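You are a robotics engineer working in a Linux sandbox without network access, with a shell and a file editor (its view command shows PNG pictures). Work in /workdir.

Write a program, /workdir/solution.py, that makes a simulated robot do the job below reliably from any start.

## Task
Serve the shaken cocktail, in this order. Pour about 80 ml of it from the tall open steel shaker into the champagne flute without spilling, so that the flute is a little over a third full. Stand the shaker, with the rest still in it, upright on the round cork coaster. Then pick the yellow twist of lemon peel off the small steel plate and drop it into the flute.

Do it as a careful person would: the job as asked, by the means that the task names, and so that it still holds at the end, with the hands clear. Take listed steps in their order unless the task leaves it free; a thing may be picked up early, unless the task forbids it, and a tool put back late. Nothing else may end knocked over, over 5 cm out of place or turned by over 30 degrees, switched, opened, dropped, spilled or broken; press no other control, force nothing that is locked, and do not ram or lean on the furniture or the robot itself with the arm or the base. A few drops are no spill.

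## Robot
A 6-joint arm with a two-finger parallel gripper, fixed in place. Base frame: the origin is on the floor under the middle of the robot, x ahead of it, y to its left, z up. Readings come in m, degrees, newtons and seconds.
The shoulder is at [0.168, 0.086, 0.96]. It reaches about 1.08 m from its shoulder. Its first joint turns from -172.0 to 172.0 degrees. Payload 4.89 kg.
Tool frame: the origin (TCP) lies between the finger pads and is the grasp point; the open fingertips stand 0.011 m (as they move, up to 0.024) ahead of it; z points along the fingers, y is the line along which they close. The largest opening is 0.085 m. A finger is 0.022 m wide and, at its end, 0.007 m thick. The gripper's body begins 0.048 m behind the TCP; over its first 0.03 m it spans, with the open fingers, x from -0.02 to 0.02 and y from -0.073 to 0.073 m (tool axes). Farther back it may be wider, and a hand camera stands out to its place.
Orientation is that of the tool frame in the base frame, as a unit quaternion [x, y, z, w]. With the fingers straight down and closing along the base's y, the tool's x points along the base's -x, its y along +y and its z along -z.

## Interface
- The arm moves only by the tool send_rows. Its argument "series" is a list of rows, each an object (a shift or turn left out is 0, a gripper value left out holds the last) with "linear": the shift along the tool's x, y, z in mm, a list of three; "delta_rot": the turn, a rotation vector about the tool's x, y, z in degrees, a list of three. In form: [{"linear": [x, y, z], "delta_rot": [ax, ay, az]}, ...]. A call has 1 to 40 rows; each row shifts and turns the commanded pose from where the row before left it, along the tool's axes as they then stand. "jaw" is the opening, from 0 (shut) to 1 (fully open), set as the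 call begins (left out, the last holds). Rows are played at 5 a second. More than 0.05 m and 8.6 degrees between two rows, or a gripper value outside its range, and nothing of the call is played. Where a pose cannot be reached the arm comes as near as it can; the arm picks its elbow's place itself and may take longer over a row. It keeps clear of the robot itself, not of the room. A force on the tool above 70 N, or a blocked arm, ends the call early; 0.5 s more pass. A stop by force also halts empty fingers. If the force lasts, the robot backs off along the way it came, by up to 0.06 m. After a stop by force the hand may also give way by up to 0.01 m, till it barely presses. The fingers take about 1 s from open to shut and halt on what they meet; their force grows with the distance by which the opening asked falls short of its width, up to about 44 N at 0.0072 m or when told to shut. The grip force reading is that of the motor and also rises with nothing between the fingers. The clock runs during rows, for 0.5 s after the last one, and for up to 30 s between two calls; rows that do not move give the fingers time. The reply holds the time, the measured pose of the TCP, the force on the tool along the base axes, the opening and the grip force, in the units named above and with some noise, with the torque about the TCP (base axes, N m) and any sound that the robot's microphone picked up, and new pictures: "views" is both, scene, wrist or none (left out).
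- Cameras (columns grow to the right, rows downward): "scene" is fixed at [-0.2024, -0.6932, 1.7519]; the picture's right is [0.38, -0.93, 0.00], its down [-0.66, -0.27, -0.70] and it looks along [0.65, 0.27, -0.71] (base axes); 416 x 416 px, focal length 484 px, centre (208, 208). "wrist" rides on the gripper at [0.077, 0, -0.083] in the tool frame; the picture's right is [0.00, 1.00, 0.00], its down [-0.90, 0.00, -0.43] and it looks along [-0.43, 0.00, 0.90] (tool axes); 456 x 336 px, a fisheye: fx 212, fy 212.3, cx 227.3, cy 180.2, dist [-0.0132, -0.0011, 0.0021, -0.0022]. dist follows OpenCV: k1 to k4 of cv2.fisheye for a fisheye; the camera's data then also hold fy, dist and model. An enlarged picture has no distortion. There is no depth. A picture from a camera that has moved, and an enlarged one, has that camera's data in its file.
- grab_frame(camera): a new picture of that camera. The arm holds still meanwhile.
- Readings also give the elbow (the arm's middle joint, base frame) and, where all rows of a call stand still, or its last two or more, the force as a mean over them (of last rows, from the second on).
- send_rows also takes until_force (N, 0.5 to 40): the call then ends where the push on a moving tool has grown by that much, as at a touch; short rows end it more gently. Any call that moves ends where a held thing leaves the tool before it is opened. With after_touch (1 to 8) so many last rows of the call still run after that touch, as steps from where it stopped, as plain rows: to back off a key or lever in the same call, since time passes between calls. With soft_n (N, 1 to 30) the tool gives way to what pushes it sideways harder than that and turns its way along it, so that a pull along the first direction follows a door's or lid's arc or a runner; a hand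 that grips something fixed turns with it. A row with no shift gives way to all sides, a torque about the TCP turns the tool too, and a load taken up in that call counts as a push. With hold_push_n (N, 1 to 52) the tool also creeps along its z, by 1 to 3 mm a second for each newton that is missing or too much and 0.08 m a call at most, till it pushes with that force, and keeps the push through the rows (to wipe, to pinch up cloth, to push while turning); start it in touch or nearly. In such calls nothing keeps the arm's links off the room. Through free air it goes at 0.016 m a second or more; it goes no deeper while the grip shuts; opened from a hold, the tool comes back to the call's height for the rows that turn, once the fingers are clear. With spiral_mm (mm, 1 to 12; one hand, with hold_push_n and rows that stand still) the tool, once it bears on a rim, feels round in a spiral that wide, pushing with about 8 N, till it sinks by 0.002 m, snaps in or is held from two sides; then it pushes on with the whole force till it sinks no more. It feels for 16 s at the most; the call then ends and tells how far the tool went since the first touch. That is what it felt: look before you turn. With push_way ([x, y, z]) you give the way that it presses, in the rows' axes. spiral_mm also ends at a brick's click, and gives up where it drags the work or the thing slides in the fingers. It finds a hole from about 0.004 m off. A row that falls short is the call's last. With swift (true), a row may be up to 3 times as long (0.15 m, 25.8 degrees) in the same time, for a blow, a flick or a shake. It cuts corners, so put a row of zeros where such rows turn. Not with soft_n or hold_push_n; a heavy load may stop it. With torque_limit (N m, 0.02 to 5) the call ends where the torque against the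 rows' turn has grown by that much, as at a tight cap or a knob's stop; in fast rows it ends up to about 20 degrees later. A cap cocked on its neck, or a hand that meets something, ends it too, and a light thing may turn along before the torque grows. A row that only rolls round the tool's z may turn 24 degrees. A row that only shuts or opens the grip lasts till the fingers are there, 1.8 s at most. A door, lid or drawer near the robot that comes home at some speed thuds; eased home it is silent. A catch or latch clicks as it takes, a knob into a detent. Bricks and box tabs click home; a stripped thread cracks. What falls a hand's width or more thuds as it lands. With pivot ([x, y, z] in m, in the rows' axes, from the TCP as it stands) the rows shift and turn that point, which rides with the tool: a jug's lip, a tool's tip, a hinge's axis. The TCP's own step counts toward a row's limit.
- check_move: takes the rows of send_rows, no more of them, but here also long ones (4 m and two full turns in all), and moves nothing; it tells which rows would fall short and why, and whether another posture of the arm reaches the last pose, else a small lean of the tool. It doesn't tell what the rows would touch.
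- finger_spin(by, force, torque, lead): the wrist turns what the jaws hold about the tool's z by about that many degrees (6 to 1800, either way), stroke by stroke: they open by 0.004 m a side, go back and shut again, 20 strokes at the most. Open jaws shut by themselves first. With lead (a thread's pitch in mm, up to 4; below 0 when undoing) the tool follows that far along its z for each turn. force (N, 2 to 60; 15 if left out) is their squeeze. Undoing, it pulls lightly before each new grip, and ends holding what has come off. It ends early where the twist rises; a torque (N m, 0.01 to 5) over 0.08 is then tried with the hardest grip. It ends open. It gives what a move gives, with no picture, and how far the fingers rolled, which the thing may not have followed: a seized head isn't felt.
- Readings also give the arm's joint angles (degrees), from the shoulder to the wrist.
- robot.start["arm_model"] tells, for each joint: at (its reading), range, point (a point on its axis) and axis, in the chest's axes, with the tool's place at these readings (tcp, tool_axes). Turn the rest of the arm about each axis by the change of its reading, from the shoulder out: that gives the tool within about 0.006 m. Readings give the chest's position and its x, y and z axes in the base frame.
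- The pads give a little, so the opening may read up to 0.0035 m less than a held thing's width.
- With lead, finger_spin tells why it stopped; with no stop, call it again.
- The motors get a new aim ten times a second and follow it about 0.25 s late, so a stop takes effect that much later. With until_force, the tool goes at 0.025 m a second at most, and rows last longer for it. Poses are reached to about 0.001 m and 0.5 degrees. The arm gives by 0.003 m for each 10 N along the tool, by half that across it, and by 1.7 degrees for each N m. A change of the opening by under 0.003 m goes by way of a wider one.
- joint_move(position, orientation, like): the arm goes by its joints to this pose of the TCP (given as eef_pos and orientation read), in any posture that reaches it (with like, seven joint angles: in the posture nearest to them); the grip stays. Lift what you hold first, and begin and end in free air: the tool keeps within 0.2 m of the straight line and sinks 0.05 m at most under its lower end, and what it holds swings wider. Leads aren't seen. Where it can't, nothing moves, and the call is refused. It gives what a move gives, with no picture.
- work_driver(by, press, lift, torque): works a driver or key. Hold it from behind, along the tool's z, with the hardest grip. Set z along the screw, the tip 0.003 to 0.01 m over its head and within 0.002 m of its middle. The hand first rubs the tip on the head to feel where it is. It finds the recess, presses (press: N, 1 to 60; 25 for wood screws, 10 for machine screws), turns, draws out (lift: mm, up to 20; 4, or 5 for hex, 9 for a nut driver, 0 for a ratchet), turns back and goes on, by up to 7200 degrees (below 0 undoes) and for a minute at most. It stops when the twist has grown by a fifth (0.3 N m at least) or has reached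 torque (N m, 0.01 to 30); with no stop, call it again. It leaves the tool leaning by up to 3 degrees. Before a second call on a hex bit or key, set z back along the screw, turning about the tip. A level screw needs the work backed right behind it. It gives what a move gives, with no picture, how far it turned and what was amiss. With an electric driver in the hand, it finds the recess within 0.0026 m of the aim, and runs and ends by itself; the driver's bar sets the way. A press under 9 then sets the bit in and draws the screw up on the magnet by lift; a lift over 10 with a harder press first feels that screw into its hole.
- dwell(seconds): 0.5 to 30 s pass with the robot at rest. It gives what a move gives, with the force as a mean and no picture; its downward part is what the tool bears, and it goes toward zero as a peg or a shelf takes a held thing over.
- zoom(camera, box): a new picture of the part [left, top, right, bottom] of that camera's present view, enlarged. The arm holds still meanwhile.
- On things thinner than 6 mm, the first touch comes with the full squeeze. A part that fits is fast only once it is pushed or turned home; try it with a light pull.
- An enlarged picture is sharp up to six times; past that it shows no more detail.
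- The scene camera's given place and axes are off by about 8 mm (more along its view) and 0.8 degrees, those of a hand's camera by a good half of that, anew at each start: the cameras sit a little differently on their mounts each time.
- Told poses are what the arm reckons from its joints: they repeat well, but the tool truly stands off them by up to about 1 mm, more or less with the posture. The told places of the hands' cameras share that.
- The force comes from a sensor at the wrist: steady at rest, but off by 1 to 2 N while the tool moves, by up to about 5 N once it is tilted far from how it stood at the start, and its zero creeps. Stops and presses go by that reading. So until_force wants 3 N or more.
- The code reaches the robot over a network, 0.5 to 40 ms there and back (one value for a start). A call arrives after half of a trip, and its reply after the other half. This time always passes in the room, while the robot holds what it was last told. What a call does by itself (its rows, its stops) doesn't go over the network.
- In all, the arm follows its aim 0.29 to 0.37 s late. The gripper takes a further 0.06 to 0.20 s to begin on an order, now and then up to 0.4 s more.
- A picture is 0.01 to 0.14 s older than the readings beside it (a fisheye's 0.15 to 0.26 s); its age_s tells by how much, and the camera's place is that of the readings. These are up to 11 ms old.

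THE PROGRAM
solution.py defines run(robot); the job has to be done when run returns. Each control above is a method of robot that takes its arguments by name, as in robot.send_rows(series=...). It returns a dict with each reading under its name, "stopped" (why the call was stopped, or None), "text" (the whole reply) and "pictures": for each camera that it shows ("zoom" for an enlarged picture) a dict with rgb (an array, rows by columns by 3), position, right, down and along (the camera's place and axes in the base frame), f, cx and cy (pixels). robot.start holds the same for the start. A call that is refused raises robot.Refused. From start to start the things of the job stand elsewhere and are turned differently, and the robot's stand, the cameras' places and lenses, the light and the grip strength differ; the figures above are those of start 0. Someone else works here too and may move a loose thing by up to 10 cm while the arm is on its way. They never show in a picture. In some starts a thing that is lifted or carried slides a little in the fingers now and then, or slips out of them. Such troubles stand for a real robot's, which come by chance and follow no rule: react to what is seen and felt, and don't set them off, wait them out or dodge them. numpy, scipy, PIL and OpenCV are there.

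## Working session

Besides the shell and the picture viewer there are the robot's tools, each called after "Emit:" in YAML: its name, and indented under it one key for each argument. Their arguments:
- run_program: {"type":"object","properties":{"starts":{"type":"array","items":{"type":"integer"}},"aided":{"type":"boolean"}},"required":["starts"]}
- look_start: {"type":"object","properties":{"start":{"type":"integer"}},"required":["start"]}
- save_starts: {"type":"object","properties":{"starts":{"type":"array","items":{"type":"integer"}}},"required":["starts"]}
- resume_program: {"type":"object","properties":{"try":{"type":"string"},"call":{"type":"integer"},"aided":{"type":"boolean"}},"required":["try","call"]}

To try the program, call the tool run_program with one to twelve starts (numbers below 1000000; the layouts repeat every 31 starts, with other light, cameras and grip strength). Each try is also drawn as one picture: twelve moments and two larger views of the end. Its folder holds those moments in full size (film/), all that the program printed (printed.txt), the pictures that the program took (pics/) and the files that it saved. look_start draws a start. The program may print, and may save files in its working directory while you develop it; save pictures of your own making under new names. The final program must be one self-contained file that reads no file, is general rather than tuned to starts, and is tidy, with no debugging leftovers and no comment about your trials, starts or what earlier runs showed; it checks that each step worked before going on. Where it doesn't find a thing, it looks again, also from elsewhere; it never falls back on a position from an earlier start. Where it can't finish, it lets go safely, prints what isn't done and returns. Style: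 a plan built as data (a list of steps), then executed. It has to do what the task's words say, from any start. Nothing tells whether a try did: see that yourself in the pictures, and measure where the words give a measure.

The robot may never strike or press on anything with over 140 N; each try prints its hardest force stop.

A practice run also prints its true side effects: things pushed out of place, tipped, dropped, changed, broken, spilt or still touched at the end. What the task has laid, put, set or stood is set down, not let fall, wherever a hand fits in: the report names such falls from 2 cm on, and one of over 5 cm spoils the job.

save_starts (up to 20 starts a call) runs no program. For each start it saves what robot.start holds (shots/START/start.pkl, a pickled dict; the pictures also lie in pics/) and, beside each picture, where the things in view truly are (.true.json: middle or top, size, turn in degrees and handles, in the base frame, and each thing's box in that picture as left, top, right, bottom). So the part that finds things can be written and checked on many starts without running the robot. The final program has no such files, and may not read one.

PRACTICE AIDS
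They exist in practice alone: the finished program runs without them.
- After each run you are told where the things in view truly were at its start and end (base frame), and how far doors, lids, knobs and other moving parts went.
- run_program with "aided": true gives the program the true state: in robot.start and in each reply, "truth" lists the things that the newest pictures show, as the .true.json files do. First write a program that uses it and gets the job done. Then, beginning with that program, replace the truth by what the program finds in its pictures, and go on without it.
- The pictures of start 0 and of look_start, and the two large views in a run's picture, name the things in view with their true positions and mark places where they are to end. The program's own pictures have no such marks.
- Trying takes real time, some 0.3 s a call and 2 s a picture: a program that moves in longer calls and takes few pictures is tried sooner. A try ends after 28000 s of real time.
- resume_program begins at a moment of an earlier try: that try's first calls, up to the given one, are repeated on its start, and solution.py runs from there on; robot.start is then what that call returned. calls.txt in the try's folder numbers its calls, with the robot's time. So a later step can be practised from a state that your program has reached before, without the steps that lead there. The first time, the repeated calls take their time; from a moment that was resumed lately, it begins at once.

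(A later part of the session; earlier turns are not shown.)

Emit:
run_program:
  starts: [125,126,128,129,130,131,132,133,134,135,136,137]

```text
start 125: the program ran to its end; ended at 262 s after 138 calls; force stops 0; side effects: none; picture: runs/020_start125/film.png
truly, at the start (base frame, m): cocktail shaker middle [0.151, -0.561, 1.008], turned -169.0 degrees; champagne flute middle [0.295, -0.56, 0.991], turned -4.0 degrees; coaster middle [0.553, -0.408, 0.923], turned 81.0 degrees; lemon twist middle [0.568, -0.609, 0.927], turned 0.0 degrees; Ivystill gin bottle middle [0.174, -0.378, 1.036], turned 6.0 degrees; jigger middle [0.381, -0.445, 0.958], turned 0.0 degrees
truly, at the end (base frame, m): cocktail shaker middle [0.553, -0.408, 1.014], turned -174.0 degrees; champagne flute middle [0.295, -0.56, 0.991], turned -4.0 degrees; coaster middle [0.553, -0.408, 0.923], turned 81.0 degrees; jigger middle [0.381, -0.445, 0.958], turned 0.0 degrees; garnish plate middle [0.57, -0.61, 0.926], turned 0.0 degrees; Ivystill gin bottle middle [0.174, -0.378, 1.036], turned 6.0 degrees; ice cube middle [0.766, -0.424, 1.007], turned -151.0 degrees; ice tongs middle [0.73, -0.588, 0.935], turned 88.0 degrees
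Served 81 ml with the twist; the shaker stands on the coaster.
0 17 40 80

start 126: the program ran to its end; ended at 345 s after 186 calls; force stops 0; side effects: none; picture: runs/020_start126/film.png
truly, at the start (base frame, m): cocktail shaker middle [0.241, -0.465, 1.008], turned 96.0 degrees; champagne flute middle [0.265, -0.59, 0.991], turned -131.0 degrees; coaster middle [0.428, -0.464, 0.923], turned -6.0 degrees; lemon twist middle [0.518, -0.659, 0.927], turned 0.0 degrees; Ivystill gin bottle middle [0.124, -0.428, 1.036], turned 6.0 degrees; jigger middle [0.331, -0.495, 0.958], turned 0.0 degrees; shaker cap middle [-0.11, -0.428, 0.988], turned 0.0 degrees; strainer lid middle [-0.11, -0.428, 0.958], turned 0.0 degrees
truly, at the end (base frame, m): cocktail shaker middle [0.431, -0.461, 1.014], turned 124.0 degrees; champagne flute middle [0.265, -0.59, 0.991], turned -131.0 degrees; coaster middle [0.428, -0.464, 0.923], turned -6.0 degrees; lemon twist middle [0.306, -0.564, 0.924], turned 3.0 degrees; jigger middle [0.331, -0.495, 0.958], turned 0.0 degrees; Ivystill gin bottle middle [0.124, -0.428, 1.036], turned 6.0 degrees; garnish plate middle [0.52, -0.66, 0.926], turned 0.0 degrees
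Could not drop the twist into the flute: stopped in row 40: the held thing left the tool; the commanded pose is now the measured one
Could not drop the twist into the flute: no room for the hand at the plate
Could not drop the twist into the flute: no room for the hand at the plate
Could not drop the twist into the flute: no room for the hand at the plate
Could not drop the twist into the flute: no room for the hand at the plate
Not done: drop the twist into the flute
u30>20 u30>19 u19>35 0 0 0 28 65 83 u44>42

start 128: the program ran to its end; ended at 565 s after 296 calls; force stops 0; side effects: spilled 23 ml or g; something was spilt; picture: runs/020_start128/film.png
truly, at the start (base frame, m): cocktail shaker middle [0.388, -0.45, 1.008], turned 179.0 degrees; champagne flute middle [0.257, -0.693, 0.991], turned -99.0 degrees; coaster middle [0.54, -0.543, 0.923], turned -54.0 degrees; lemon twist middle [0.518, -0.709, 0.927], turned 0.0 degrees; Ivystill gin bottle middle [0.124, -0.478, 1.036], turned 6.0 degrees; jigger middle [0.331, -0.545, 0.958], turned 0.0 degrees
truly, at the end (base frame, m): cocktail shaker middle [0.544, -0.545, 1.014], turned -51.0 degrees; champagne flute middle [0.257, -0.693, 0.991], turned -99.0 degrees; coaster middle [0.54, -0.543, 0.923], turned -54.0 degrees; lemon twist middle [0.333, -0.569, 0.933], turned -51.0 degrees; jigger middle [0.331, -0.545, 0.958], turned 0.0 degrees; garnish plate middle [0.52, -0.71, 0.926], turned 0.0 degrees; ice cube middle [0.716, -0.524, 1.007], turned -151.0 degrees; ice cube middle [0.714, -0.479, 1.007], turned 154.0 degrees; ice cube middle [0.722, -0.523, 0.983], turned -117.0 degrees; ice cube middle [0.713, -0.495, 0.983], turned -179.0 degrees; ice tongs middle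 [0.68, -0.688, 0.935], turned 88.0 degrees; ice cube middle [0.745, -0.542, 0.983], turned -75.0 degrees; ice cube middle [0.76, -0.5, 1.007], turned 30.0 degrees; ice cube middle [0.722, -0.52, 0.959], turned -151.0 degrees; ice cube middle [0.734, -0.461, 0.983], turned 121.0 degrees; ice cube middle [0.757, -0.452, 1.007], turned 92.0 degrees
Could not pour 80 ml into the flute: too little comes out of the shaker
Could not drop the twist into the flute: stopped in row 15: the held thing left the tool; the commanded pose is now the measured one
Could not drop the twist into the flute: no sight of the twist
Could not drop the twist into the flute: no sight of the twist
Could not drop the twist into the flute: no sight of the twist
Could not drop the twist into the flute: no sight of the twist
Not done: drop the twist into the flute
u27>21 u27>17 u27>17 0 u27>18 u27>17 0 u27>16 0 u27>20 0 u27>21 0 u27>16 0 u27>21 u27>22 0 u27>22 0 u27>22 60 u27>20 0 u27>20 63 u27>20 0 u27>20 0 u27>21 0 u27>20 0 u27>20 0 u27>20 0 u27>19 0 u27>21 152 u27>33 u38>41

start 129: the program ran to its end; ended at 275 s after 141 calls; force stops 0; side effects: none; picture: runs/020_start129/film.png
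truly, at the start (base frame, m): cocktail shaker middle [0.196, -0.61, 1.008], turned 177.0 degrees; champagne flute middle [0.442, -0.349, 0.991], turned 171.0 degrees; coaster middle [0.554, -0.384, 0.923], turned -120.0 degrees; lemon twist middle [0.568, -0.609, 0.927], turned 0.0 degrees; Ivystill gin bottle middle [0.174, -0.378, 1.036], turned 6.0 degrees; jigger middle [0.381, -0.445, 0.958], turned 0.0 degrees; shaker cap middle [-0.06, -0.378, 0.988], turned 0.0 degrees
truly, at the end (base frame, m): cocktail shaker middle [0.555, -0.382, 1.014], turned -138.0 degrees; champagne flute middle [0.442, -0.349, 0.991], turned 171.0 degrees; coaster middle [0.554, -0.384, 0.923], turned -120.0 degrees; jigger middle [0.381, -0.445, 0.958], turned 0.0 degrees; Ivystill gin bottle middle [0.174, -0.378, 1.036], turned 6.0 degrees
Served 79 ml with the twist; the shaker stands on the coaster.
0 13 45 78

start 130: the program ran to its end; ended at 388 s after 205 calls; force stops 0; side effects: none; picture: runs/020_start130/film.png
truly, at the start (base frame, m): cocktail shaker middle [0.073, -0.545, 1.008], turned 4.0 degrees; champagne flute middle [0.318, -0.652, 0.991], turned -31.0 degrees; coaster middle [0.409, -0.412, 0.923], turned 172.0 degrees; lemon twist middle [0.468, -0.659, 0.927], turned 0.0 degrees; Ivystill gin bottle middle [0.074, -0.428, 1.036], turned 6.0 degrees; jigger middle [0.281, -0.495, 0.958], turned 0.0 degrees; shaker cap middle [-0.16, -0.428, 0.988], turned 0.0 degrees
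truly, at the end (base frame, m): cocktail shaker middle [0.411, -0.411, 1.014], turned 96.0 degrees; champagne flute middle [0.318, -0.652, 0.991], turned -31.0 degrees; coaster middle [0.409, -0.412, 0.923], turned 172.0 degrees; lemon twist middle [0.2, -0.674, 0.924], turned -44.0 degrees; Ivystill gin bottle middle [0.074, -0.428, 1.036], turned 6.0 degrees; jigger middle [0.281, -0.495, 0.958], turned 0.0 degrees; garnish plate middle [0.47, -0.66, 0.926], turned 0.0 degrees; sugar syrup bottle middle [-0.209, -0.622, 0.985], turned -75.0 degrees
truly, parts that move: grenadine pump slides from 0 (shut) to 13 (open) mm: -0 at the start, -0 to -0 on the way, -0 at the end
Could not pour 80 ml into the flute: the shaker has slid far in the fingers
Could not drop the twist into the flute: stopped in row 16: the held thing left the tool; the commanded pose is now the measured one
Could not drop the twist into the flute: no room for the hand at the plate
Could not drop the twist into the flute: no room for the hand at the plate
Could not drop the twist into the flute: no room for the hand at the plate
Could not drop the twist into the flute: no room for the hand at the plate
Not done: drop the twist into the flute
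u32>35 u35>46 u46>48 0 u33>41 32 67 77

start 131: the program ran to its end; ended at 303 s after 168 calls; force stops 0; side effects: none; picture: runs/020_start131/film.png
truly, at the start (base frame, m): cocktail shaker middle [0.557, -0.334, 1.008], turned 10.0 degrees; champagne flute middle [0.44, -0.267, 0.991], turned 5.0 degrees; coaster middle [0.612, -0.049, 0.923], turned 122.0 degrees; lemon twist middle [0.761, -0.1, 0.927], turned 45.0 degrees; Ivystill gin bottle middle [0.319, -0.215, 1.036], turned 51.0 degrees; shaker cap middle [0.154, -0.38, 0.988], turned 45.0 degrees; strainer lid middle [0.154, -0.38, 0.958], turned 45.0 degrees
truly, at the end (base frame, m): cocktail shaker middle [0.612, -0.047, 1.014], turned -115.0 degrees; champagne flute middle [0.44, -0.267, 0.991], turned 5.0 degrees; coaster middle [0.612, -0.049, 0.923], turned 122.0 degrees; jigger middle [0.513, -0.116, 0.958], turned 45.0 degrees; Ivystill gin bottle middle [0.319, -0.215, 1.036], turned 51.0 degrees; garnish plate middle [0.764, -0.099, 0.926], turned 45.0 degrees
Could not pour 80 ml into the flute: the flute is not where it was
Served 86 ml with the twist; the shaker stands on the coaster.
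0 0 33 74 86

start 132: the program ran to its end; ended at 409 s after 220 calls; force stops 0; side effects: none; picture: runs/020_start132/film.png
truly, at the start (base frame, m): cocktail shaker middle [0.1, -0.586, 1.008], turned -132.0 degrees; champagne flute middle [0.361, -0.529, 0.991], turned -38.0 degrees; coaster middle [0.503, -0.408, 0.923], turned 160.0 degrees; lemon twist middle [0.518, -0.609, 0.927], turned 0.0 degrees; jigger middle [0.331, -0.445, 0.958], turned 0.0 degrees
truly, at the end (base frame, m): cocktail shaker middle [0.505, -0.405, 1.014], turned -77.0 degrees; champagne flute middle [0.361, -0.529, 0.991], turned -38.0 degrees; coaster middle [0.503, -0.408, 0.923], turned 160.0 degrees; lemon twist middle [0.381, -0.693, 0.924], turned 23.0 degrees; jigger middle [0.331, -0.445, 0.958], turned 0.0 degrees; garnish plate middle [0.52, -0.61, 0.926], turned 0.0 degrees; ice cube middle [0.716, -0.424, 1.007], turned -151.0 degrees; ice cube middle [0.714, -0.379, 1.007], turned 154.0 degrees; ice cube middle [0.713, -0.395, 0.983], turned -179.0 degrees; ice tongs middle [0.68, -0.588, 0.935], turned 88.0 degrees; ice cube middle [0.745, -0.442, 0.983], turned -75.0 degrees; ice cube middle [0.76, -0.4, 1.007], turned 30.0 degrees; ice cube middle [0.734, -0.361, 0.983], turned 121.0 degrees; ice cube middle [0.757, -0.352, 1.007], turned 92.0 degrees; ice cube middle [0.76, -0.4, 0.984], turned 0.0 degrees; ice cube middle [0.777, -0.44, 0.969], turned -65.0 degrees
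Could not drop the twist into the flute: stopped in row 14: the held thing left the tool; the commanded pose is now the measured one
Could not drop the twist into the flute: no sight of the twist
Could not drop the twist into the flute: no sight of the twist
Could not drop the twist into the flute: no sight of the twist
Could not drop the twist into the flute: no sight of the twist
Not done: drop the twist into the flute
u32>31 0 17 55 76 u38>40

start 133: the program ran to its end; ended at 357 s after 195 calls; force stops 0; side effects: none; picture: runs/020_start133/film.png
truly, at the start (base frame, m): cocktail shaker middle [0.075, -0.581, 1.008], turned 27.0 degrees; champagne flute middle [0.419, -0.365, 0.991], turned -34.0 degrees; coaster middle [0.549, -0.467, 0.923], turned 81.0 degrees; lemon twist middle [0.518, -0.609, 0.927], turned 0.0 degrees; Ivystill gin bottle middle [0.124, -0.378, 1.036], turned 6.0 degrees
truly, at the end (base frame, m): cocktail shaker middle [0.551, -0.47, 1.014], turned -104.0 degrees; champagne flute middle [0.419, -0.365, 0.991], turned -34.0 degrees; coaster middle [0.549, -0.467, 0.923], turned 80.0 degrees; lemon twist middle [0.518, -0.612, 0.927], turned -3.0 degrees; garnish plate middle [0.52, -0.61, 0.926], turned 0.0 degrees; ice tongs middle [0.68, -0.588, 0.935], turned 88.0 degrees; jigger middle [0.331, -0.445, 0.958], turned 0.0 degrees; bar spoon middle [0.86, -0.755, 0.924], turned 2.0 degrees
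truly, parts that move: grenadine pump slides from 0 (shut) to 13 (open) mm: -0 at the start, -0 to -0 on the way, -0 at the end
Could not pick up the twist: stopped in row 3: the held thing left the tool; the commanded pose is now the measured one
Could not pick up the twist: stopped in row 4: the held thing left the tool; the commanded pose is now the measured one
Could not pick up the twist: stopped in row 4: the held thing left the tool; the commanded pose is now the measured one
Could not pick up the twist: stopped in row 4: the held thing left the tool; the commanded pose is now the measured one
Could not pick up the twist: stopped in row 4: the held thing left the tool; the commanded pose is now the measured one
Not done: pick up the twist; drop the twist into the flute
u32>32 0 0 39 73 79

start 134: the program ran to its end; ended at 277 s after 143 calls; force stops 0; side effects: none; picture: runs/020_start134/film.png
truly, at the start (base frame, m): cocktail shaker middle [0.242, -0.55, 1.008], turned -95.0 degrees; champagne flute middle [0.289, -0.659, 0.991], turned -29.0 degrees; coaster middle [0.582, -0.444, 0.923], turned 145.0 degrees; lemon twist middle [0.568, -0.659, 0.927], turned 0.0 degrees
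truly, at the end (base frame, m): cocktail shaker middle [0.584, -0.443, 1.014], turned -54.0 degrees; champagne flute middle [0.289, -0.659, 0.991], turned -29.0 degrees; coaster middle [0.582, -0.444, 0.923], turned 145.0 degrees; jigger middle [0.381, -0.495, 0.958], turned 0.0 degrees; garnish plate middle [0.57, -0.66, 0.926], turned 0.0 degrees; Ivystill gin bottle middle [0.174, -0.428, 1.036], turned 6.0 degrees; ice tongs middle [0.73, -0.638, 0.935], turned 88.0 degrees; ice cube middle [0.766, -0.474, 1.007], turned -151.0 degrees
Served 81 ml with the twist; the shaker stands on the coaster.
0 0 39 72 81

start 135: the program ran to its end; ended at 408 s after 216 calls; force stops 0; side effects: none; picture: runs/020_start135/film.png
truly, at the start (base frame, m): cocktail shaker middle [0.677, -0.303, 1.008], turned -72.0 degrees; champagne flute middle [0.584, -0.395, 0.991], turned -171.0 degrees; coaster middle [0.619, -0.035, 0.923], turned 71.0 degrees; lemon twist middle [0.832, -0.171, 0.927], turned 45.0 degrees; Ivystill gin bottle middle [0.39, -0.286, 1.036], turned 51.0 degrees
truly, at the end (base frame, m): cocktail shaker middle [0.621, -0.034, 1.014], turned -60.0 degrees; champagne flute middle [0.584, -0.395, 0.991], turned -171.0 degrees; coaster middle [0.619, -0.035, 0.923], turned 71.0 degrees; lemon twist middle [0.814, -0.169, 0.927], turned 57.0 degrees; jigger middle [0.584, -0.187, 0.958], turned 45.0 degrees; garnish plate middle [0.833, -0.17, 0.926], turned 45.0 degrees; ice cube middle [0.842, 0.1, 1.007], turned -106.0 degrees; ice cube middle [0.808, 0.131, 1.007], turned -161.0 degrees; ice cube middle [0.819, 0.119, 0.983], turned -134.0 degrees; ice tongs middle [0.933, -0.041, 0.935], turned 133.0 degrees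; ice cube middle [0.875, 0.108, 0.983], turned -30.0 degrees; ice cube middle [0.856, 0.149, 1.007], turned 75.0 degrees; ice cube middle [0.81, 0.158, 0.983], turned 166.0 degrees; ice cube middle [0.819, 0.18, 1.007], turned 137.0 degrees; ice cube middle [0.856, 0.148, 0.984], turned 45.0 degrees; ice cube middle [0.896, 0.132, 0.969], turned -20.0 degrees
Could not pick up the twist: stopped in row 8: the held thing left the tool; the commanded pose is now the measured one
Could not pick up the twist: no sight of the twist
Could not pick up the twist: no sight of the twist
Could not pick up the twist: no sight of the twist
Could not pick up the twist: no sight of the twist
Not done: pick up the twist; drop the twist into the flute
0 0 53 79 u36>47 u47>46

start 136: the program ran to its end; ended at 278 s after 141 calls; force stops 0; side effects: none; picture: runs/020_start136/film.png
truly, at the start (base frame, m): cocktail shaker middle [0.075, -0.68, 1.008], turned -41.0 degrees; champagne flute middle [0.188, -0.555, 0.991], turned 171.0 degrees; coaster middle [0.423, -0.412, 0.923], turned 25.0 degrees; lemon twist middle [0.468, -0.659, 0.927], turned 0.0 degrees
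truly, at the end (base frame, m): cocktail shaker middle [0.419, -0.408, 1.014], turned 43.0 degrees; champagne flute middle [0.188, -0.555, 0.991], turned 171.0 degrees; coaster middle [0.423, -0.412, 0.923], turned 25.0 degrees; jigger middle [0.281, -0.495, 0.958], turned 0.0 degrees; garnish plate middle [0.47, -0.66, 0.926], turned 0.0 degrees; Ivystill gin bottle middle [0.074, -0.428, 1.036], turned 6.0 degrees; ice tongs middle [0.63, -0.638, 0.935], turned 88.0 degrees; ice cube middle [0.664, -0.429, 1.007], turned 154.0 degrees
truly, parts that move: grenadine pump slides from 0 (shut) to 13 (open) mm: -0 at the start, -0 to -0 on the way, -0 at the end
Served 81 ml with the twist; the shaker stands on the coaster.
u32>32 0 14 51 73 80

start 137: the program ran to its end; ended at 455 s after 247 calls; force stops 0; side effects: none; picture: runs/020_start137/film.png
truly, at the start (base frame, m): cocktail shaker middle [0.053, -0.606, 1.008], turned -54.0 degrees; champagne flute middle [0.222, -0.738, 0.991], turned -128.0 degrees; coaster middle [0.435, -0.405, 0.923], turned -126.0 degrees; lemon twist middle [0.468, -0.659, 0.927], turned 0.0 degrees
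truly, at the end (base frame, m): cocktail shaker middle [0.434, -0.4, 1.014], turned 33.0 degrees; champagne flute middle [0.222, -0.738, 0.991], turned -128.0 degrees; coaster middle [0.435, -0.405, 0.923], turned -126.0 degrees; lemon twist middle [0.332, -0.712, 0.924], turned -12.0 degrees; jigger middle [0.281, -0.495, 0.958], turned 0.0 degrees; garnish plate middle [0.47, -0.66, 0.926], turned 0.0 degrees; ice cube middle [0.666, -0.474, 1.007], turned -151.0 degrees; ice cube middle [0.664, -0.429, 1.007], turned 154.0 degrees; ice cube middle [0.663, -0.445, 0.983], turned -179.0 degrees; ice tongs middle [0.63, -0.638, 0.935], turned 88.0 degrees; ice cube middle [0.695, -0.492, 0.983], turned -75.0 degrees; ice cube middle [0.71, -0.45, 1.007], turned 30.0 degrees; ice cube middle [0.684, -0.411, 0.983], turned 121.0 degrees; ice cube middle [0.707, -0.402, 1.007], turned 92.0 degrees; ice cube middle [0.71, -0.45, 0.984], turned 0.0 degrees; ice cube middle [0.727, -0.49, 0.969], turned -65.0 degrees
truly, parts that move: grenadine pump slides from 0 (shut) to 13 (open) mm: -0 at the start, -0 to -0 on the way, -0 at the end
Could not pick up the shaker: the shaker is not where it was
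Could not drop the twist into the flute: stopped in row 40: the held thing left the tool; the commanded pose is now the measured one
Could not drop the twist into the flute: no sight of the twist
Could not drop the twist into the flute: no sight of the twist
Could not drop the twist into the flute: no sight of the twist
Could not drop the twist into the flute: no sight of the twist
Not done: drop the twist into the flute
u36>35 0 0 15 53 69 82 u36>37
```

```bash
cd /workdir; ls; ls runs | tail -20; wc -l src/*.py; cat dev/rec2.py; cat dev/lib2.py; cat dev/show.py; cat dev/build.sh
```

```text
dev
old
pics
runs
shots
solution.py
src
start0
v
018_start114
018_start120
018_start94
018_start96
018_start97
018_start98
019_start124
019_start127
020_start125
020_start126
020_start128
020_start129
020_start130
020_start131
020_start132
020_start133
020_start134
020_start135
020_start136
020_start137
   84 src/10_geometry.py
  146 src/20_arm.py
   96 src/30_hand.py
  142 src/40_view.py
  158 src/50_shapes.py
   69 src/55_chart.py
   67 src/57_drink.py
   79 src/60_grip.py
  484 src/70_job.py
 1325 total


# ---- development recorder
import pickle, time, traceback
LOG=[]; EV=[]; TAG=['']; _H=[None]
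def ev(*a): EV.append('%.1f %s [%d] '%(_H[0].reading['clock'],TAG[0],len(LOG)-1)+' '.join(str(np.round(x,4).tolist()) if isinstance(x,(float,np.ndarray,np.floating)) else str(x) for x in a))
_take=Camera.take
def _rec(self,control,**k):
    def c(**kk):
        reply=control(**kk); r=self.hand.reading
        LOG.append(dict(cam=self.name,pic=next(iter(reply['pictures'].values())),tool=self.hand.measured() if self.rides else None,aim=self.hand.aim.copy(),err=self.error.copy(),truth=reply.get('truth'),tag=TAG[0],clock=r['clock'],opening=r['opening'],force=r['wrist_force'])); return reply
    return _take(self,c,**k)
Camera.take=_rec
def _wrap(owner,name,show):
    f=owner[name] if isinstance(owner,dict) else getattr(owner,name)
    def g(*a,**k):
        r=f(*a,**k); s=show(r,*a,**k)
        if s is not None: ev(name,*s)
        return r
    if isinstance(owner,dict): owner[name]=g
    else: setattr(owner,name,g)
G=globals(); SUM=[]
_wrap(G,'best_place',lambda r,l,sh,c,reach,*a,**k:(sh.name,len(l),r[0],r[1]) if reach>0.06 else None)
_wrap(G,'fit',lambda r,l,sh,f,reach:(sh.name,r[0],((r[0]-f)*1e3).round(1)[:2],r[1]) if TAG[0]!='survey' else None)
_wrap(G,'find_mouth',lambda r,v,f,reach:('none',) if r is None else (((r-f)*1e3).round(1),float(np.mean([ring_match(v,(r+MOUTH_HEIGHT*UP)[None],q,180) for q in MOUTH_EDGES]))))
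_wrap(G,'drink_in_flute',lambda r,*a:(SUM.append('%d'%r),(float(r),np.array(_H[0].reading['wrist_force']),_H[0].aim[3:]))[1])
_wrap(G,'find_twist',lambda r,*a:r or ('none',))
_wrap(Grip,'seen_in',lambda r,g,v,p:((np.linalg.norm(r[0].rim-g.rim)>0.0035 and SUM.append('u%d>%d'%(g.upright,r[0].upright))),((r[0].rim*1e3).round(1),r[0].upright,'d',round(1e3*r[0].rim@axis_in_hand(r[0].upright-90),1),r[1],'pitch',v.tool[4],'open',_H[0].reading['opening'],np.array(_H[0].reading['wrist_force'])))[1])
_wrap(Worker,'begin',lambda r,b,path,rg,t:(t.name,r,float(b.room(without=t,lowest=-0.06).clearance(between(path(*r),5),b.load))))
_wrap(Worker,'touch_down',lambda r,b,d:(b.hand.aim[2]-b.hand.trail[-1][2],b.hand.aim[:3]))
_wrap(Bartender,'check_twist',lambda r,b:(b.twist_in_hand,b.hand.reading['opening']))
_wrap(Hand,'play',lambda r,*a,**k:(r,) if r else None)
_wrap(Chart,'true_up',lambda r,c,l:(c.surface,c.eye.error,c.scene.error))
_dose=Bartender.dose
def _dose2(self,p):
    self.hand.wait(2); a=self.hand.reading['wrist_force']; _dose(self,p); ev('weight',np.array(self.hand.reading['wrist_force'])-a,self.served)
Bartender.dose=_dose2
_co=Bartender.carry_out
def _co2(self,step):
    _H[0]=self.hand; TAG[0]=step.action.__name__; _H.append(self); return _co(self,step)
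Bartender.carry_out=_co2
_print=print
def print(*a,**k): ev('PRINT',*a); _print(*a,**k)
_run=run
def run(robot):
    try: _run(robot)
    except Exception: traceback.print_exc()
    finally:
        _print(*SUM); b=_H[-1]
        try:
            TAG[0]='end'; b.scene.close_up(b.places[FLUTE]+0.07*UP,0.1)
        except Exception: pass
        pickle.dump(dict(start=dict(robot.start),log=LOG,ev=EV,places={s.name:p for s,p in b.places.items()},surface=b.chart.surface),open('log.pkl','wb')); open('ev.txt','w').write('\n'.join(EV)+'\n')
exec(open('/workdir/dev/lib.py').read())
def load2(run):
    d=pickle.load(open(f'/workdir/runs/{run}/log.pkl','rb')); V=[]
    class R: start=d['start']
    h=Hand(R); cams={n:Camera(h,n) for n in ('wrist','scene')}
    for e in d['log']:
        v=View.of(e['pic']); c=cams[e['cam']]; c.error=e['err']
        V.append(replace(c.at(e['tool'] if e['tool'] is not None else e['aim']),rgb=v.rgb,lines=v.lines,focal=v.focal,centre=v.centre,fisheye=v.fisheye))
    return V,d
def runs(pat): return sorted((p.split('/')[-2] for p in glob.glob(f'/workdir/runs/{pat}/log.pkl')),key=lambda r:(r[:3],int(r.split('start')[1])))
def evs(d,key): return [(int(e.split('[')[1].split(']')[0]),e) for e in d['ev'] if key in e]
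import pickle,sys,numpy as np,cv2
def sheet(ims,path,cols=3,size=None):
    h=max(i.shape[0] for i in ims); w=max(i.shape[1] for i in ims)
    ims=[np.pad(i,((0,h-i.shape[0]),(0,w-i.shape[1]),(0,0))) for i in ims]
    while len(ims)%cols: ims.append(ims[0]*0)
    im=np.vstack([np.hstack(ims[i:i+cols]) for i in range(0,len(ims),cols)])
    if size: im=cv2.resize(im,None,fx=size,fy=size,interpolation=cv2.INTER_AREA)
    cv2.imwrite(path,im[:,:,::-1])
if __name__=='__main__':
    L=pickle.load(open(sys.argv[1]+'/log.pkl','rb')); L=L['log'] if isinstance(L,dict) else L
    idx=eval(sys.argv[2]) if len(sys.argv)>2 else range(len(L))
    ims=[]
    for i in idx:
        im=L[i]['pic']['rgb'].copy(); cv2.putText(im,f"{i} {L[i]['tag']}",(4,16),0,0.5,(0,255,0),1); ims.append(im)
    sheet(ims,'v/s.png',int(sys.argv[3]) if len(sys.argv)>3 else 3,float(sys.argv[4]) if len(sys.argv)>4 else None)
#!/bin/sh
cd /workdir
python - "$@" <<'P'
import glob,sys,re
s='\n\n\n'.join(open(f).read().strip('\n') for f in sorted(glob.glob('src/*.py')))+'\n'
for extra in sys.argv[1:]: s+=open(extra).read()
open('solution.py','w').write(s); compile(s,'solution.py','exec'); print(len(s.splitlines()),'lines')
P
```

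```bash
cd /workdir; cat src/70_job.py
```

```text
# ---------------------------------------------------------------- getting about

HEADINGS = np.arange(-180.0, 180.0, 5.0)
STATIONS = ((-90, 45), (-20, 52), (80, 48), (-55, 58), (30, 58), (120, 55))     # heading off the arm's way out, pitch
OVER_EVERYTHING = 0.22


class Worker:
    """Knows where the things stand, looks for them, and finds free ways between them."""

    def __init__(self, robot):
        self.hand = Hand(robot)
        self.eye, self.scene = Camera(self.hand, "wrist"), Camera(self.hand, "scene")
        self.chart = Chart(self.eye, self.scene)
        self.base = np.array(robot.start["chest position"]) + robot.start["arm_model"]["point"][0]
        self.workplace = []                       # places round which the bar holds nothing unknown
        self.missing = set()                      # things that are not where they were
        self.grip = None                          # on the shaker

    @property
    def places(self):
        return self.chart.places

    @property
    def load(self):
        return NO_LOAD if self.grip is None else self.grip.load

    @property
    def pace(self):
        return {} if self.grip is None else {"speed": 0.12, "turn_rate": 25.0}

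    def bearing(self, point):
        return np.degrees(np.arctan2(point[1] - self.base[1], point[0] - self.base[0]))

    def room(self, without=None, lowest=0.0):
        cylinders = [(*foot[:2], radius, foot[2] + top) for shape, foot in self.places.items()
                     if shape is not without for radius, top in shape.cylinders]
        lowest = max([lowest] + [shape.height for shape in self.missing])
        return Room(self.base, self.chart.surface, cylinders, self.workplace, lowest)

    def go_and_face(self, point, heading, pitch, distance, lowest=0.0):
        """Goes to where the hand camera has a free view of a point."""
        room = self.room(lowest=lowest)
        poses = self.eye.poses_facing(point, heading, pitch, distance, AHEAD if self.grip is None else ASIDE)
        self.hand.travel(room, poses[room.clearance(poses[:, None], self.load) > 0.025][::3], self.load, **self.pace)

    def choices(self, path, ranges, target):
        """The options for which a path to the target is free, the roomiest and handiest first.

        An option is a heading and one value of each further range, whose early values are preferred.
        """
        options = np.array(list(itertools.product(*ranges)), float)
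        rank = np.indices([len(values) for values in ranges])[1:].sum(0).ravel()
        paths = path(*options.T)
        gaps = self.room(without=target, lowest=-0.06).clearance(between(paths, 5), self.load)
        turn = (stance_of(self.base, paths[:, 0]) - stance_of(self.base, self.hand.aim))[:, 3]
        cost = 10 * np.exp(-gaps / 0.015) + np.abs(turn) / 200 + 0.5 * rank
        order = [i for i in np.argsort(cost) if gaps[i] > 0.005]
        if not order:
            raise Setback(f"no room for the hand at the {target.name}")
        return options[order]

    def begin(self, path, ranges, target):
        """Travels to the beginning of the path with the best of the options, and gives that option."""
        for option in self.choices(path, ranges, target)[:24:2]:
            corners = path(*option)
            way = self.hand.find_way(self.room(), corners[0], self.load, then=[between(corners, 4)])
            if way is not None:
                self.hand.move(way[1:], **self.pace)
                return option
        raise Setback(f"no free way to the {target.name}")

    def touch_down(self, depth):
        """Lowers the hand until it meets something, by `depth` at the most."""
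        steps = np.arange(0.001, depth, 0.001)
        if not self.hand.play(raised(np.tile(self.hand.aim, (len(steps), 1)), -steps), until_force=4):
            raise Setback("the hand met nothing on its way down")

    def survey(self):
        """Finds the things roughly with the scene camera, then exactly from several sides with the hand camera."""
        chart, overview = self.chart, self.scene.mount
        self.hand.set_opening(FULL_OPENING)
        looks = [self.scene.panorama(overview.size / 2, overview.size.min() / 2)]
        middle = overview.on_plane(overview.centre, BAR_HEIGHT)
        for shape in (PLATE, COASTER, SHAKER, BOTTLE):
            chart.search(shape, looks, middle, 0.6, step=0.003)
        middle = chart.middle(middle)
        chart.places = {}
        for count, (turn, pitch) in enumerate(STATIONS, 1):
            outward = self.bearing(middle)
            lowest = FLUTE.height if BOTTLE in self.places and SHAKER in self.places else OVER_EVERYTHING
            self.go_and_face(middle + 0.06 * UP + 0.02 * level_way(outward), outward + turn, pitch, 0.5, lowest)
            looks.append(self.eye.panorama(AHEAD[0], 120))
            if count >= 2:
                for shape in [shape for shape in LANDMARKS if shape not in self.places]:
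                    chart.search(shape, looks[1:], middle, 0.4, slack=0.008)
                middle = chart.middle(middle)
            if count >= 3:
                chart.true_up(looks)
                chart.search(FLUTE, looks, middle, 0.4, slack=0.002, votes=4)
                if len(self.places) > len(LANDMARKS):
                    break
        unseen = [shape.name for shape in (SHAKER, FLUTE, COASTER, PLATE) if shape not in self.places]
        if unseen:
            raise Setback("no sight of the " + " or the ".join(unseen))
        self.workplace = list(self.places.values())

    def seek(self, shape):
        """Looks for a thing round where it stood, from one side after another."""
        centre, looks = self.places[shape], []
        for turn in (0, -60, 60, -110, 110):
            with suppress(Setback):
                heading = self.hand.aim[3] if turn == 0 else self.bearing(centre) + turn
                self.go_and_face(centre + shape.middle, heading, 55 if self.grip is None else self.grip.upright + 30, 0.42)
            looks += [camera.panorama(*camera.box_round(centre + shape.middle, 0.2)) for camera in (self.eye, self.scene)]
            if self.chart.search(shape, looks, centre, 0.18, slack=0.002):
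                self.missing.discard(shape)
                self.workplace.append(self.places[shape])
                return
        raise Setback(f"no sight of the {shape.name}")

    def note_missing(self, shape):
        self.missing.add(shape)
        raise Setback(f"the {shape.name} is not where it was")

    def note_place(self, shape, foot):
        """Takes over a new measure of a thing's place; more than a small change spoils the move under way."""
        shift, self.places[shape] = np.linalg.norm(foot - self.places[shape]), foot
        if shift > 0.015:
            raise Setback(f"the {shape.name} has moved")

    def confirm(self, shape, share=1.0):
        """Takes a close look with the hand camera at a thing, of which this share at least should show."""
        view = self.eye.close_up(self.places[shape] + shape.middle, max(shape.height / 2, shape.radius) + 0.03)
        foot, match = fit([view], shape, self.places[shape], 0.025)
        if match < share * shape.clear:
            self.note_missing(shape)
        self.note_place(shape, foot)

    def watch(self, shape):
        """Sees with the scene camera whether a thing that the hand camera cannot see shows up somewhere else."""
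        view = self.scene.close_up(self.places[shape] + shape.middle, 0.17)
        others = {other: foot for other, foot in self.places.items() if other is not shape}
        foot, match = best_place([[view]], shape, self.places[shape], 0.12, others=others)
        if match > shape.clear and np.linalg.norm(foot - self.places[shape]) > 0.015:
            self.note_place(shape, foot)


# ---------------------------------------------------------------- the job

GRASP_HEIGHT = 0.11
GRASP_PITCHES = (28.0, 32.0, 36.0)                # a flat hand reaches deepest round the shaker
SHAKER_WIDTHS = (0.066, 0.081)                    # openings that hold it
CARRY_HEIGHT = 0.165                              # of the shaker's foot: over the flute's rim
RISES = (CARRY_HEIGHT, 0.11, 0.06)
BACK_OUT = 0.075
REGRIPS = 2

SERVING, ENOUGH = 80.0, 76.0                      # millilitres
ML_PER_DEGREE = 14.0                              # at the most, once it flows
HOVER_TILT, DRY_TILT, FIRST_TILT, LAST_TILT = 68.0, 72.0, 76.5, 90.0
SPINS = (0.0, 25.0, -25.0, 45.0, -45.0)           # of the hand round the shaker's axis, away from straight behind it
LIP_BEFORE_AXIS, LIP_OVER_MOUTH = 0.008, 0.012

TWIST_IN_FINGERS = np.array([0.0, 0.0, 0.021])
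TWIST_SQUEEZE, TWIST_HELD = 0.021, 0.0225         # the opening asked for, and the least that it leaves
DROP_PITCHES = (30.0, 38.0, 46.0)                 # a flat hand holds the twist edge down


class Bartender(Worker):
    def __init__(self, robot):
        super().__init__(robot)
        self.shaker_home = None                   # where it was picked up
        self.regrips = 0
        self.has_poured = False
        self.served = 0.0
        self.twist = None                         # its middle and heading where it lies
        self.twist_in_hand = None
        self.twist_lost_at = None

    # ------------------------------------------------------------ holding the shaker

    def grasp_path(self, heading, rise, pitch):
        beyond = np.multiply.outer((pitch - GRASP_PITCHES[0]) * 0.0009, UP)       # keeps the palm off the wall
        middle = self.places[SHAKER] + GRASP_HEIGHT * UP
        before, grasp = (pose_placing(beyond + back * UP, middle, heading, pitch) for back in (BACK_OUT, 0))
        return np.stack([raised(before, rise - 0.04), before, grasp, raised(grasp, rise)], -2)

    def pick_up_shaker(self):
        if self.grip is not None:
            return
        self.hand.set_opening(FULL_OPENING)
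        option = self.begin(self.grasp_path, (HEADINGS, RISES, GRASP_PITCHES), SHAKER)
        self.confirm(SHAKER)
        with self.hand.retreating_on_setback():
            self.hand.move(self.grasp_path(*option)[1], speed=0.12)
            self.confirm(SHAKER)
            *_, grasp, lifted = self.grasp_path(*option)
            self.hand.move(grasp, speed=0.06)
        self.shaker_home = self.places.pop(SHAKER)
        self.grip = Grip((self.shaker_home + BEAD_HEIGHT * UP - grasp[:3]) @ axes_of(grasp), grasp[4])
        self.hand.set_opening(0, rows=8)
        self.check_grip()
        self.hand.move(lifted, speed=0.08)
        self.check_grip()

    def holds_shaker(self):
        return self.grip is not None and SHAKER_WIDTHS[0] < self.hand.reading["opening"] < SHAKER_WIDTHS[1]

    def check_grip(self):
        """Sees how the shaker sits in the fingers, and tells whether it has slid."""
        view = self.eye.frame()
        if not self.holds_shaker():
            raise Setback("the shaker is not in the fingers")
        grip, match = self.grip.seen_in(view, self.served)
        slid = match > 0.3 and np.linalg.norm(grip.rim - self.grip.rim) > 0.0025
        if slid or match > 0.3 and abs(view.tool[4] - grip.upright) < 20:
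            self.grip = grip
        return slid

    def set_down_path(self, place, heading, rise):
        down = pose_placing(self.grip.at_height(0), place, heading, self.grip.upright)
        back = shifted(down, -BACK_OUT * axes_of(down)[..., 2])
        return np.stack([raised(down, rise), raised(down, 0.03), raised(down, 0.012), back, raised(back, rise - 0.04)], -2)

    def set_down(self, place, under=None):
        """Stands the shaker on a place, watching the thing under it till the last moment."""
        path = partial(self.set_down_path, place)
        option = self.begin(path, (HEADINGS, RISES), under or SHAKER)
        self.check_grip()
        with self.hand.retreating_on_setback():
            self.hand.move(path(*option)[:2], speed=0.08, turn_rate=15)
            if under:
                self.watch(under)
            self.check_grip()
            self.hand.move(path(*option)[1:3], speed=0.05, turn_rate=15)
            self.touch_down(0.026)
        self.leave_shaker(place[2], option[1])

    def leave_shaker(self, height, rise):
        """Opens the fingers and draws them away from the shaker."""
        axes = axes_of(self.hand.aim)
        self.places[SHAKER] = np.append((self.hand.aim[:3] + axes @ self.grip.at_height(0))[:2], height)
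        self.grip = None
        self.hand.set_opening(FULL_OPENING, rows=8)
        back = shifted(self.hand.aim, -BACK_OUT * axes[:, 2])
        self.hand.move(back, speed=0.06)
        self.hand.move(raised(back, rise - 0.04), speed=0.12)

    def glance_at(self, shape, heading):
        """Looks at a thing past the shaker in the hand."""
        self.go_and_face(self.places[shape] + shape.middle, heading, self.grip.upright + 30, 0.36)
        self.check_grip()
        self.confirm(shape)

    # ------------------------------------------------------------ pouring

    def pour_pose(self, heading, spin, tilt, lowered):
        """The shaker's lip over the flute: close over its mouth, or so high that the whole shaker clears it."""
        high = CARRY_HEIGHT + SHAKER.height * np.cos(np.radians(tilt + 4.5))
        lip = self.places[FLUTE] - LIP_BEFORE_AXIS * level_way(heading) + (FLUTE.height + LIP_OVER_MOUTH if lowered else high) * UP
        turns = np.stack(np.broadcast_arrays(tilt, spin, self.grip.upright), -1)
        aside, roll, pitch = Rotation.from_euler("YZY", turns, degrees=True).as_euler("ZXY", degrees=True).T
        return pose_placing(self.grip.lip(spin), lip, heading + aside, pitch, roll)

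    def pour_path(self, heading, spin):
        stages = [(30, False), (50, False), (HOVER_TILT, False), (DRY_TILT, True), (LAST_TILT, True)]
        return np.stack([self.pour_pose(heading, spin, *stage) for stage in stages], -2)

    def look_into_flute(self, reach):
        """Finds the flute's mouth under the lip and measures what is in the flute."""
        foot = self.places[FLUTE]
        for _ in range(2):
            view = self.eye.close_up(foot + 0.11 * UP, 0.034)
            seen = find_mouth(view, foot, reach)
            if seen is not None:
                self.note_place(FLUTE, np.append(seen[:2], foot[2]))
                return drink_in_flute(view, seen)
            self.hand.wait(1.5)
        self.note_missing(FLUTE)

    def pour(self):
        self.glance_at(FLUTE, self.choices(self.pour_path, (HEADINGS, SPINS), FLUTE)[0, 0])
        option = self.begin(self.pour_path, (HEADINGS, SPINS), FLUTE)
        try:
            self.hand.move(self.pour_path(*option)[1:3], speed=0.1, turn_rate=14)
            if self.check_grip():
                self.insist_on_firm_grip()
                self.hand.move(self.pour_path(*option)[2], speed=0.06, turn_rate=10)
            self.look_into_flute(0.012)
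            self.dose(partial(self.pour_pose, *option, lowered=True))
        finally:
            self.hand.move(self.pour_path(*option)[2::-1], speed=0.1, turn_rate=14)

    def dose(self, pose_at):
        """Tilts on bit by bit, each time by no more than lets out what the flute still lacks."""
        self.hand.move(pose_at(DRY_TILT), speed=0.04, turn_rate=4)
        self.check_grip()
        if self.has_poured:
            self.served = max(self.served, self.look_into_flute(0.003))
        tilt = FIRST_TILT + max(self.served - SERVING / 2, 0) / ML_PER_DEGREE
        try:
            while self.served < ENOUGH:
                self.insist_on_firm_grip()
                if tilt > LAST_TILT:
                    raise Setback("too little comes out of the shaker")
                self.has_poured = True
                self.hand.move(pose_at(tilt), speed=0.03, turn_rate=2)
                self.hand.wait(2.0)
                upright = self.grip.upright
                self.check_grip()
                self.served = max(self.served, self.look_into_flute(0.003))
                tilt += min((SERVING - self.served) / ML_PER_DEGREE, 3.0) - min(self.grip.upright - upright, 6)
        finally:
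            self.hand.move(pose_at(HOVER_TILT), speed=0.05, turn_rate=10)
            self.hand.wait(2.0)

    def insist_on_firm_grip(self):
        if self.grip.loose and self.regrips < REGRIPS:
            raise Setback("the shaker has slid far in the fingers")

    def stand_shaker(self):
        def top():
            return self.places[COASTER] + COASTER.height * UP

        self.glance_at(COASTER, self.choices(partial(self.set_down_path, top()), (HEADINGS, RISES), COASTER)[0, 0])
        self.set_down(top(), under=COASTER)
        self.go_and_face(top() + SHAKER.middle, self.hand.aim[3], 40, 0.32)
        try:
            self.confirm(COASTER, share=0.65)
        except Setback:
            self.places[SHAKER][2] = self.chart.surface
            raise
        self.confirm(SHAKER)
        if np.linalg.norm(self.places[SHAKER] - top()) > 0.012:
            raise Setback("the shaker stands off the middle of the coaster")

    # ------------------------------------------------------------ the twist

    def twist_near(self, centre, reach):
        """The twist as the hand camera shows it near a point on the bar or the plate, or None."""
        view = self.eye.close_up(centre, reach + 0.02)
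        return find_twist(view, np.append(centre[:2], self.chart.surface + 0.0055), reach + 0.02)

    def seek_twist(self):
        """Looks for the twist on its plate, and then round where it was lost."""
        plate = self.places[PLATE]
        lost = plate if self.twist_lost_at is None else np.append(self.twist_lost_at[:2], plate[2])
        for centre, reach, turn in [(plate, 0.05, 0), (lost, 0.15, 0), (lost, 0.2, -70), (lost, 0.2, 70), (plate, 0.2, 0)]:
            self.go_and_face(centre, self.bearing(centre) + turn, 70, 0.22 + 1.2 * reach)
            if reach < PLATE.radius:
                self.confirm(PLATE)
            self.twist = self.twist_near(centre, reach)
            if self.twist:
                return
        raise Setback("no sight of the twist")

    def twist_path(self, turn, pitch):
        middle, heading = self.twist
        touch = pose_placing(TWIST_IN_FINGERS - 0.002 * UP, middle, heading + turn, pitch)
        return np.stack([raised(touch, 0.07), raised(touch, 0.012)], -2)

    def pick_up_twist(self):
        if self.twist_in_hand is not None:
            return
        self.hand.set_opening(0.046)
        self.seek_twist()
        turn, pitch = self.begin(self.twist_path, ((0, 180), (90, 80, 100, 70, 110)), PLATE)
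        (expected, heading), self.twist = self.twist, self.twist_near(self.twist[0], 0.03)
        if not self.twist or np.linalg.norm(self.twist[0] - expected) > 0.015:
            raise Setback("the twist is not where it was")
        self.twist = self.twist[0], heading + wrap(2 * (self.twist[1] - heading)) / 2
        above, near = self.twist_path(turn, pitch)
        with self.hand.retreating_on_setback():
            self.hand.move(above, near, speed=0.08)
            self.touch_down(0.026)
            self.hand.move(raised(self.hand.aim, 0.004))
            self.hand.set_opening(TWIST_SQUEEZE, rows=8)
            self.twist_in_hand = TWIST_IN_FINGERS
            self.hand.move(above, speed=0.08)
        self.check_twist()

    def check_twist(self):
        """Sees where the twist sits between the fingers."""
        view = self.eye.close_up(self.hand.aim[:3] + axes_of(self.hand.aim) @ TWIST_IN_FINGERS, 0.035)
        patches = [patch[:, 0].max() for patch in peel_points(view.from_hand(), TWIST_IN_FINGERS, 0.03)
                   if np.abs(patch[:, 1]).max() < 0.016]
        if self.hand.reading["opening"] < TWIST_HELD:
            raise Setback("the twist is not in the fingers")
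        if patches:
            self.twist_in_hand = TWIST_IN_FINGERS + [np.clip(max(patches) - 0.0195, -0.012, 0.012), 0, 0]

    def drop_path(self, heading, pitch):
        drop = pose_placing(self.twist_in_hand, self.places[FLUTE] + (FLUTE.height + 0.016) * UP, heading, pitch)
        stages = [(0.04, 0.15), (0.02, 0.08), (0.015, 0.0), (0.0, 0.0)]
        return np.stack([shifted(drop, rise * UP - back * level_way(heading)) for rise, back in stages], -2)

    def drop_twist(self):
        option = self.begin(self.drop_path, (HEADINGS, DROP_PITCHES), FLUTE)
        self.confirm(FLUTE)
        with self.hand.retreating_on_setback():
            self.hand.move(self.drop_path(*option)[1], speed=0.08)
            self.check_twist()
            self.confirm(FLUTE)
            self.hand.move(self.drop_path(*option)[2:], speed=0.06)
        path = self.drop_path(*option)
        self.hand.set_opening(0.05, rows=10)
        self.twist_in_hand, self.twist_lost_at = None, self.places[FLUTE]
        self.hand.move(path[2::-1], speed=0.08)
        self.confirm(FLUTE)
        beside = self.twist_near(self.places[FLUTE], 0.12)
        self.go_and_face(self.places[FLUTE], option[0], 65, 0.45)
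        if beside or self.twist_near(self.places[FLUTE], 0.15):
            raise Setback("the twist fell beside the flute")

    # ------------------------------------------------------------ working through the plan

    def take_stock(self):
        """Sees what is still in the hand, and finds what has gone missing."""
        self.hand.wait()
        if self.grip is not None and not self.holds_shaker():
            self.leave_shaker(self.chart.surface, RISES[1])
            self.missing.add(SHAKER)
        if self.twist_in_hand is not None and self.hand.reading["opening"] < TWIST_HELD:
            self.twist_in_hand, self.twist_lost_at = None, self.hand.aim[:3]
        for shape in list(self.missing):
            self.seek(shape)
        if self.grip is not None and self.grip.loose and self.regrips < REGRIPS and self.served < ENOUGH:
            self.regrips += 1
            self.set_down(self.shaker_home)

    def carry_out(self, step):
        """Tries a step until it has worked, and tells whether it did."""
        for _ in range(step.tries):
            try:
                self.take_stock()
                if step.needs:
                    step.needs(self)
                step.action(self)
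                return True
            except (Setback, self.hand.robot.Refused) as trouble:
                print(f"Could not {step.aim}: {trouble}")
        return False

    def let_go(self):
        """Puts back whatever is in the hand."""
        with suppress(Setback, self.hand.robot.Refused):
            self.missing.clear()
            if self.grip is not None:
                self.set_down(self.shaker_home)
            elif self.twist_in_hand is not None:
                self.twist = self.places[PLATE] + 0.0055 * UP, self.bearing(self.places[PLATE])
                above, near = self.twist_path(*self.begin(self.twist_path, (HEADINGS, (90,)), PLATE))
                self.hand.move(raised(near, -0.006), speed=0.08)
                self.hand.set_opening(0.046)
                self.hand.move(above, speed=0.08)


@dataclass(frozen=True)
class Step:
    aim: str
    action: callable
    needs: callable = None                        # the picking up to do again if the hand is empty
    tries: int = 5


PLAN = [
    Step("find the things on the bar", Bartender.survey, tries=2),
    Step("pick up the shaker", Bartender.pick_up_shaker),
    Step("pour 80 ml into the flute", Bartender.pour, needs=Bartender.pick_up_shaker, tries=7),
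    Step("stand the shaker on the coaster", Bartender.stand_shaker, needs=Bartender.pick_up_shaker),
    Step("pick up the twist", Bartender.pick_up_twist),
    Step("drop the twist into the flute", Bartender.drop_twist, needs=Bartender.pick_up_twist),
]


def run(robot):
    bartender = Bartender(robot)
    for number, step in enumerate(PLAN):
        if not bartender.carry_out(step):
            bartender.let_go()
            print("Not done: " + "; ".join(left.aim for left in PLAN[number:]))
            return
    print(f"Served {bartender.served:.0f} ml with the twist; the shaker stands on the coaster.")
```

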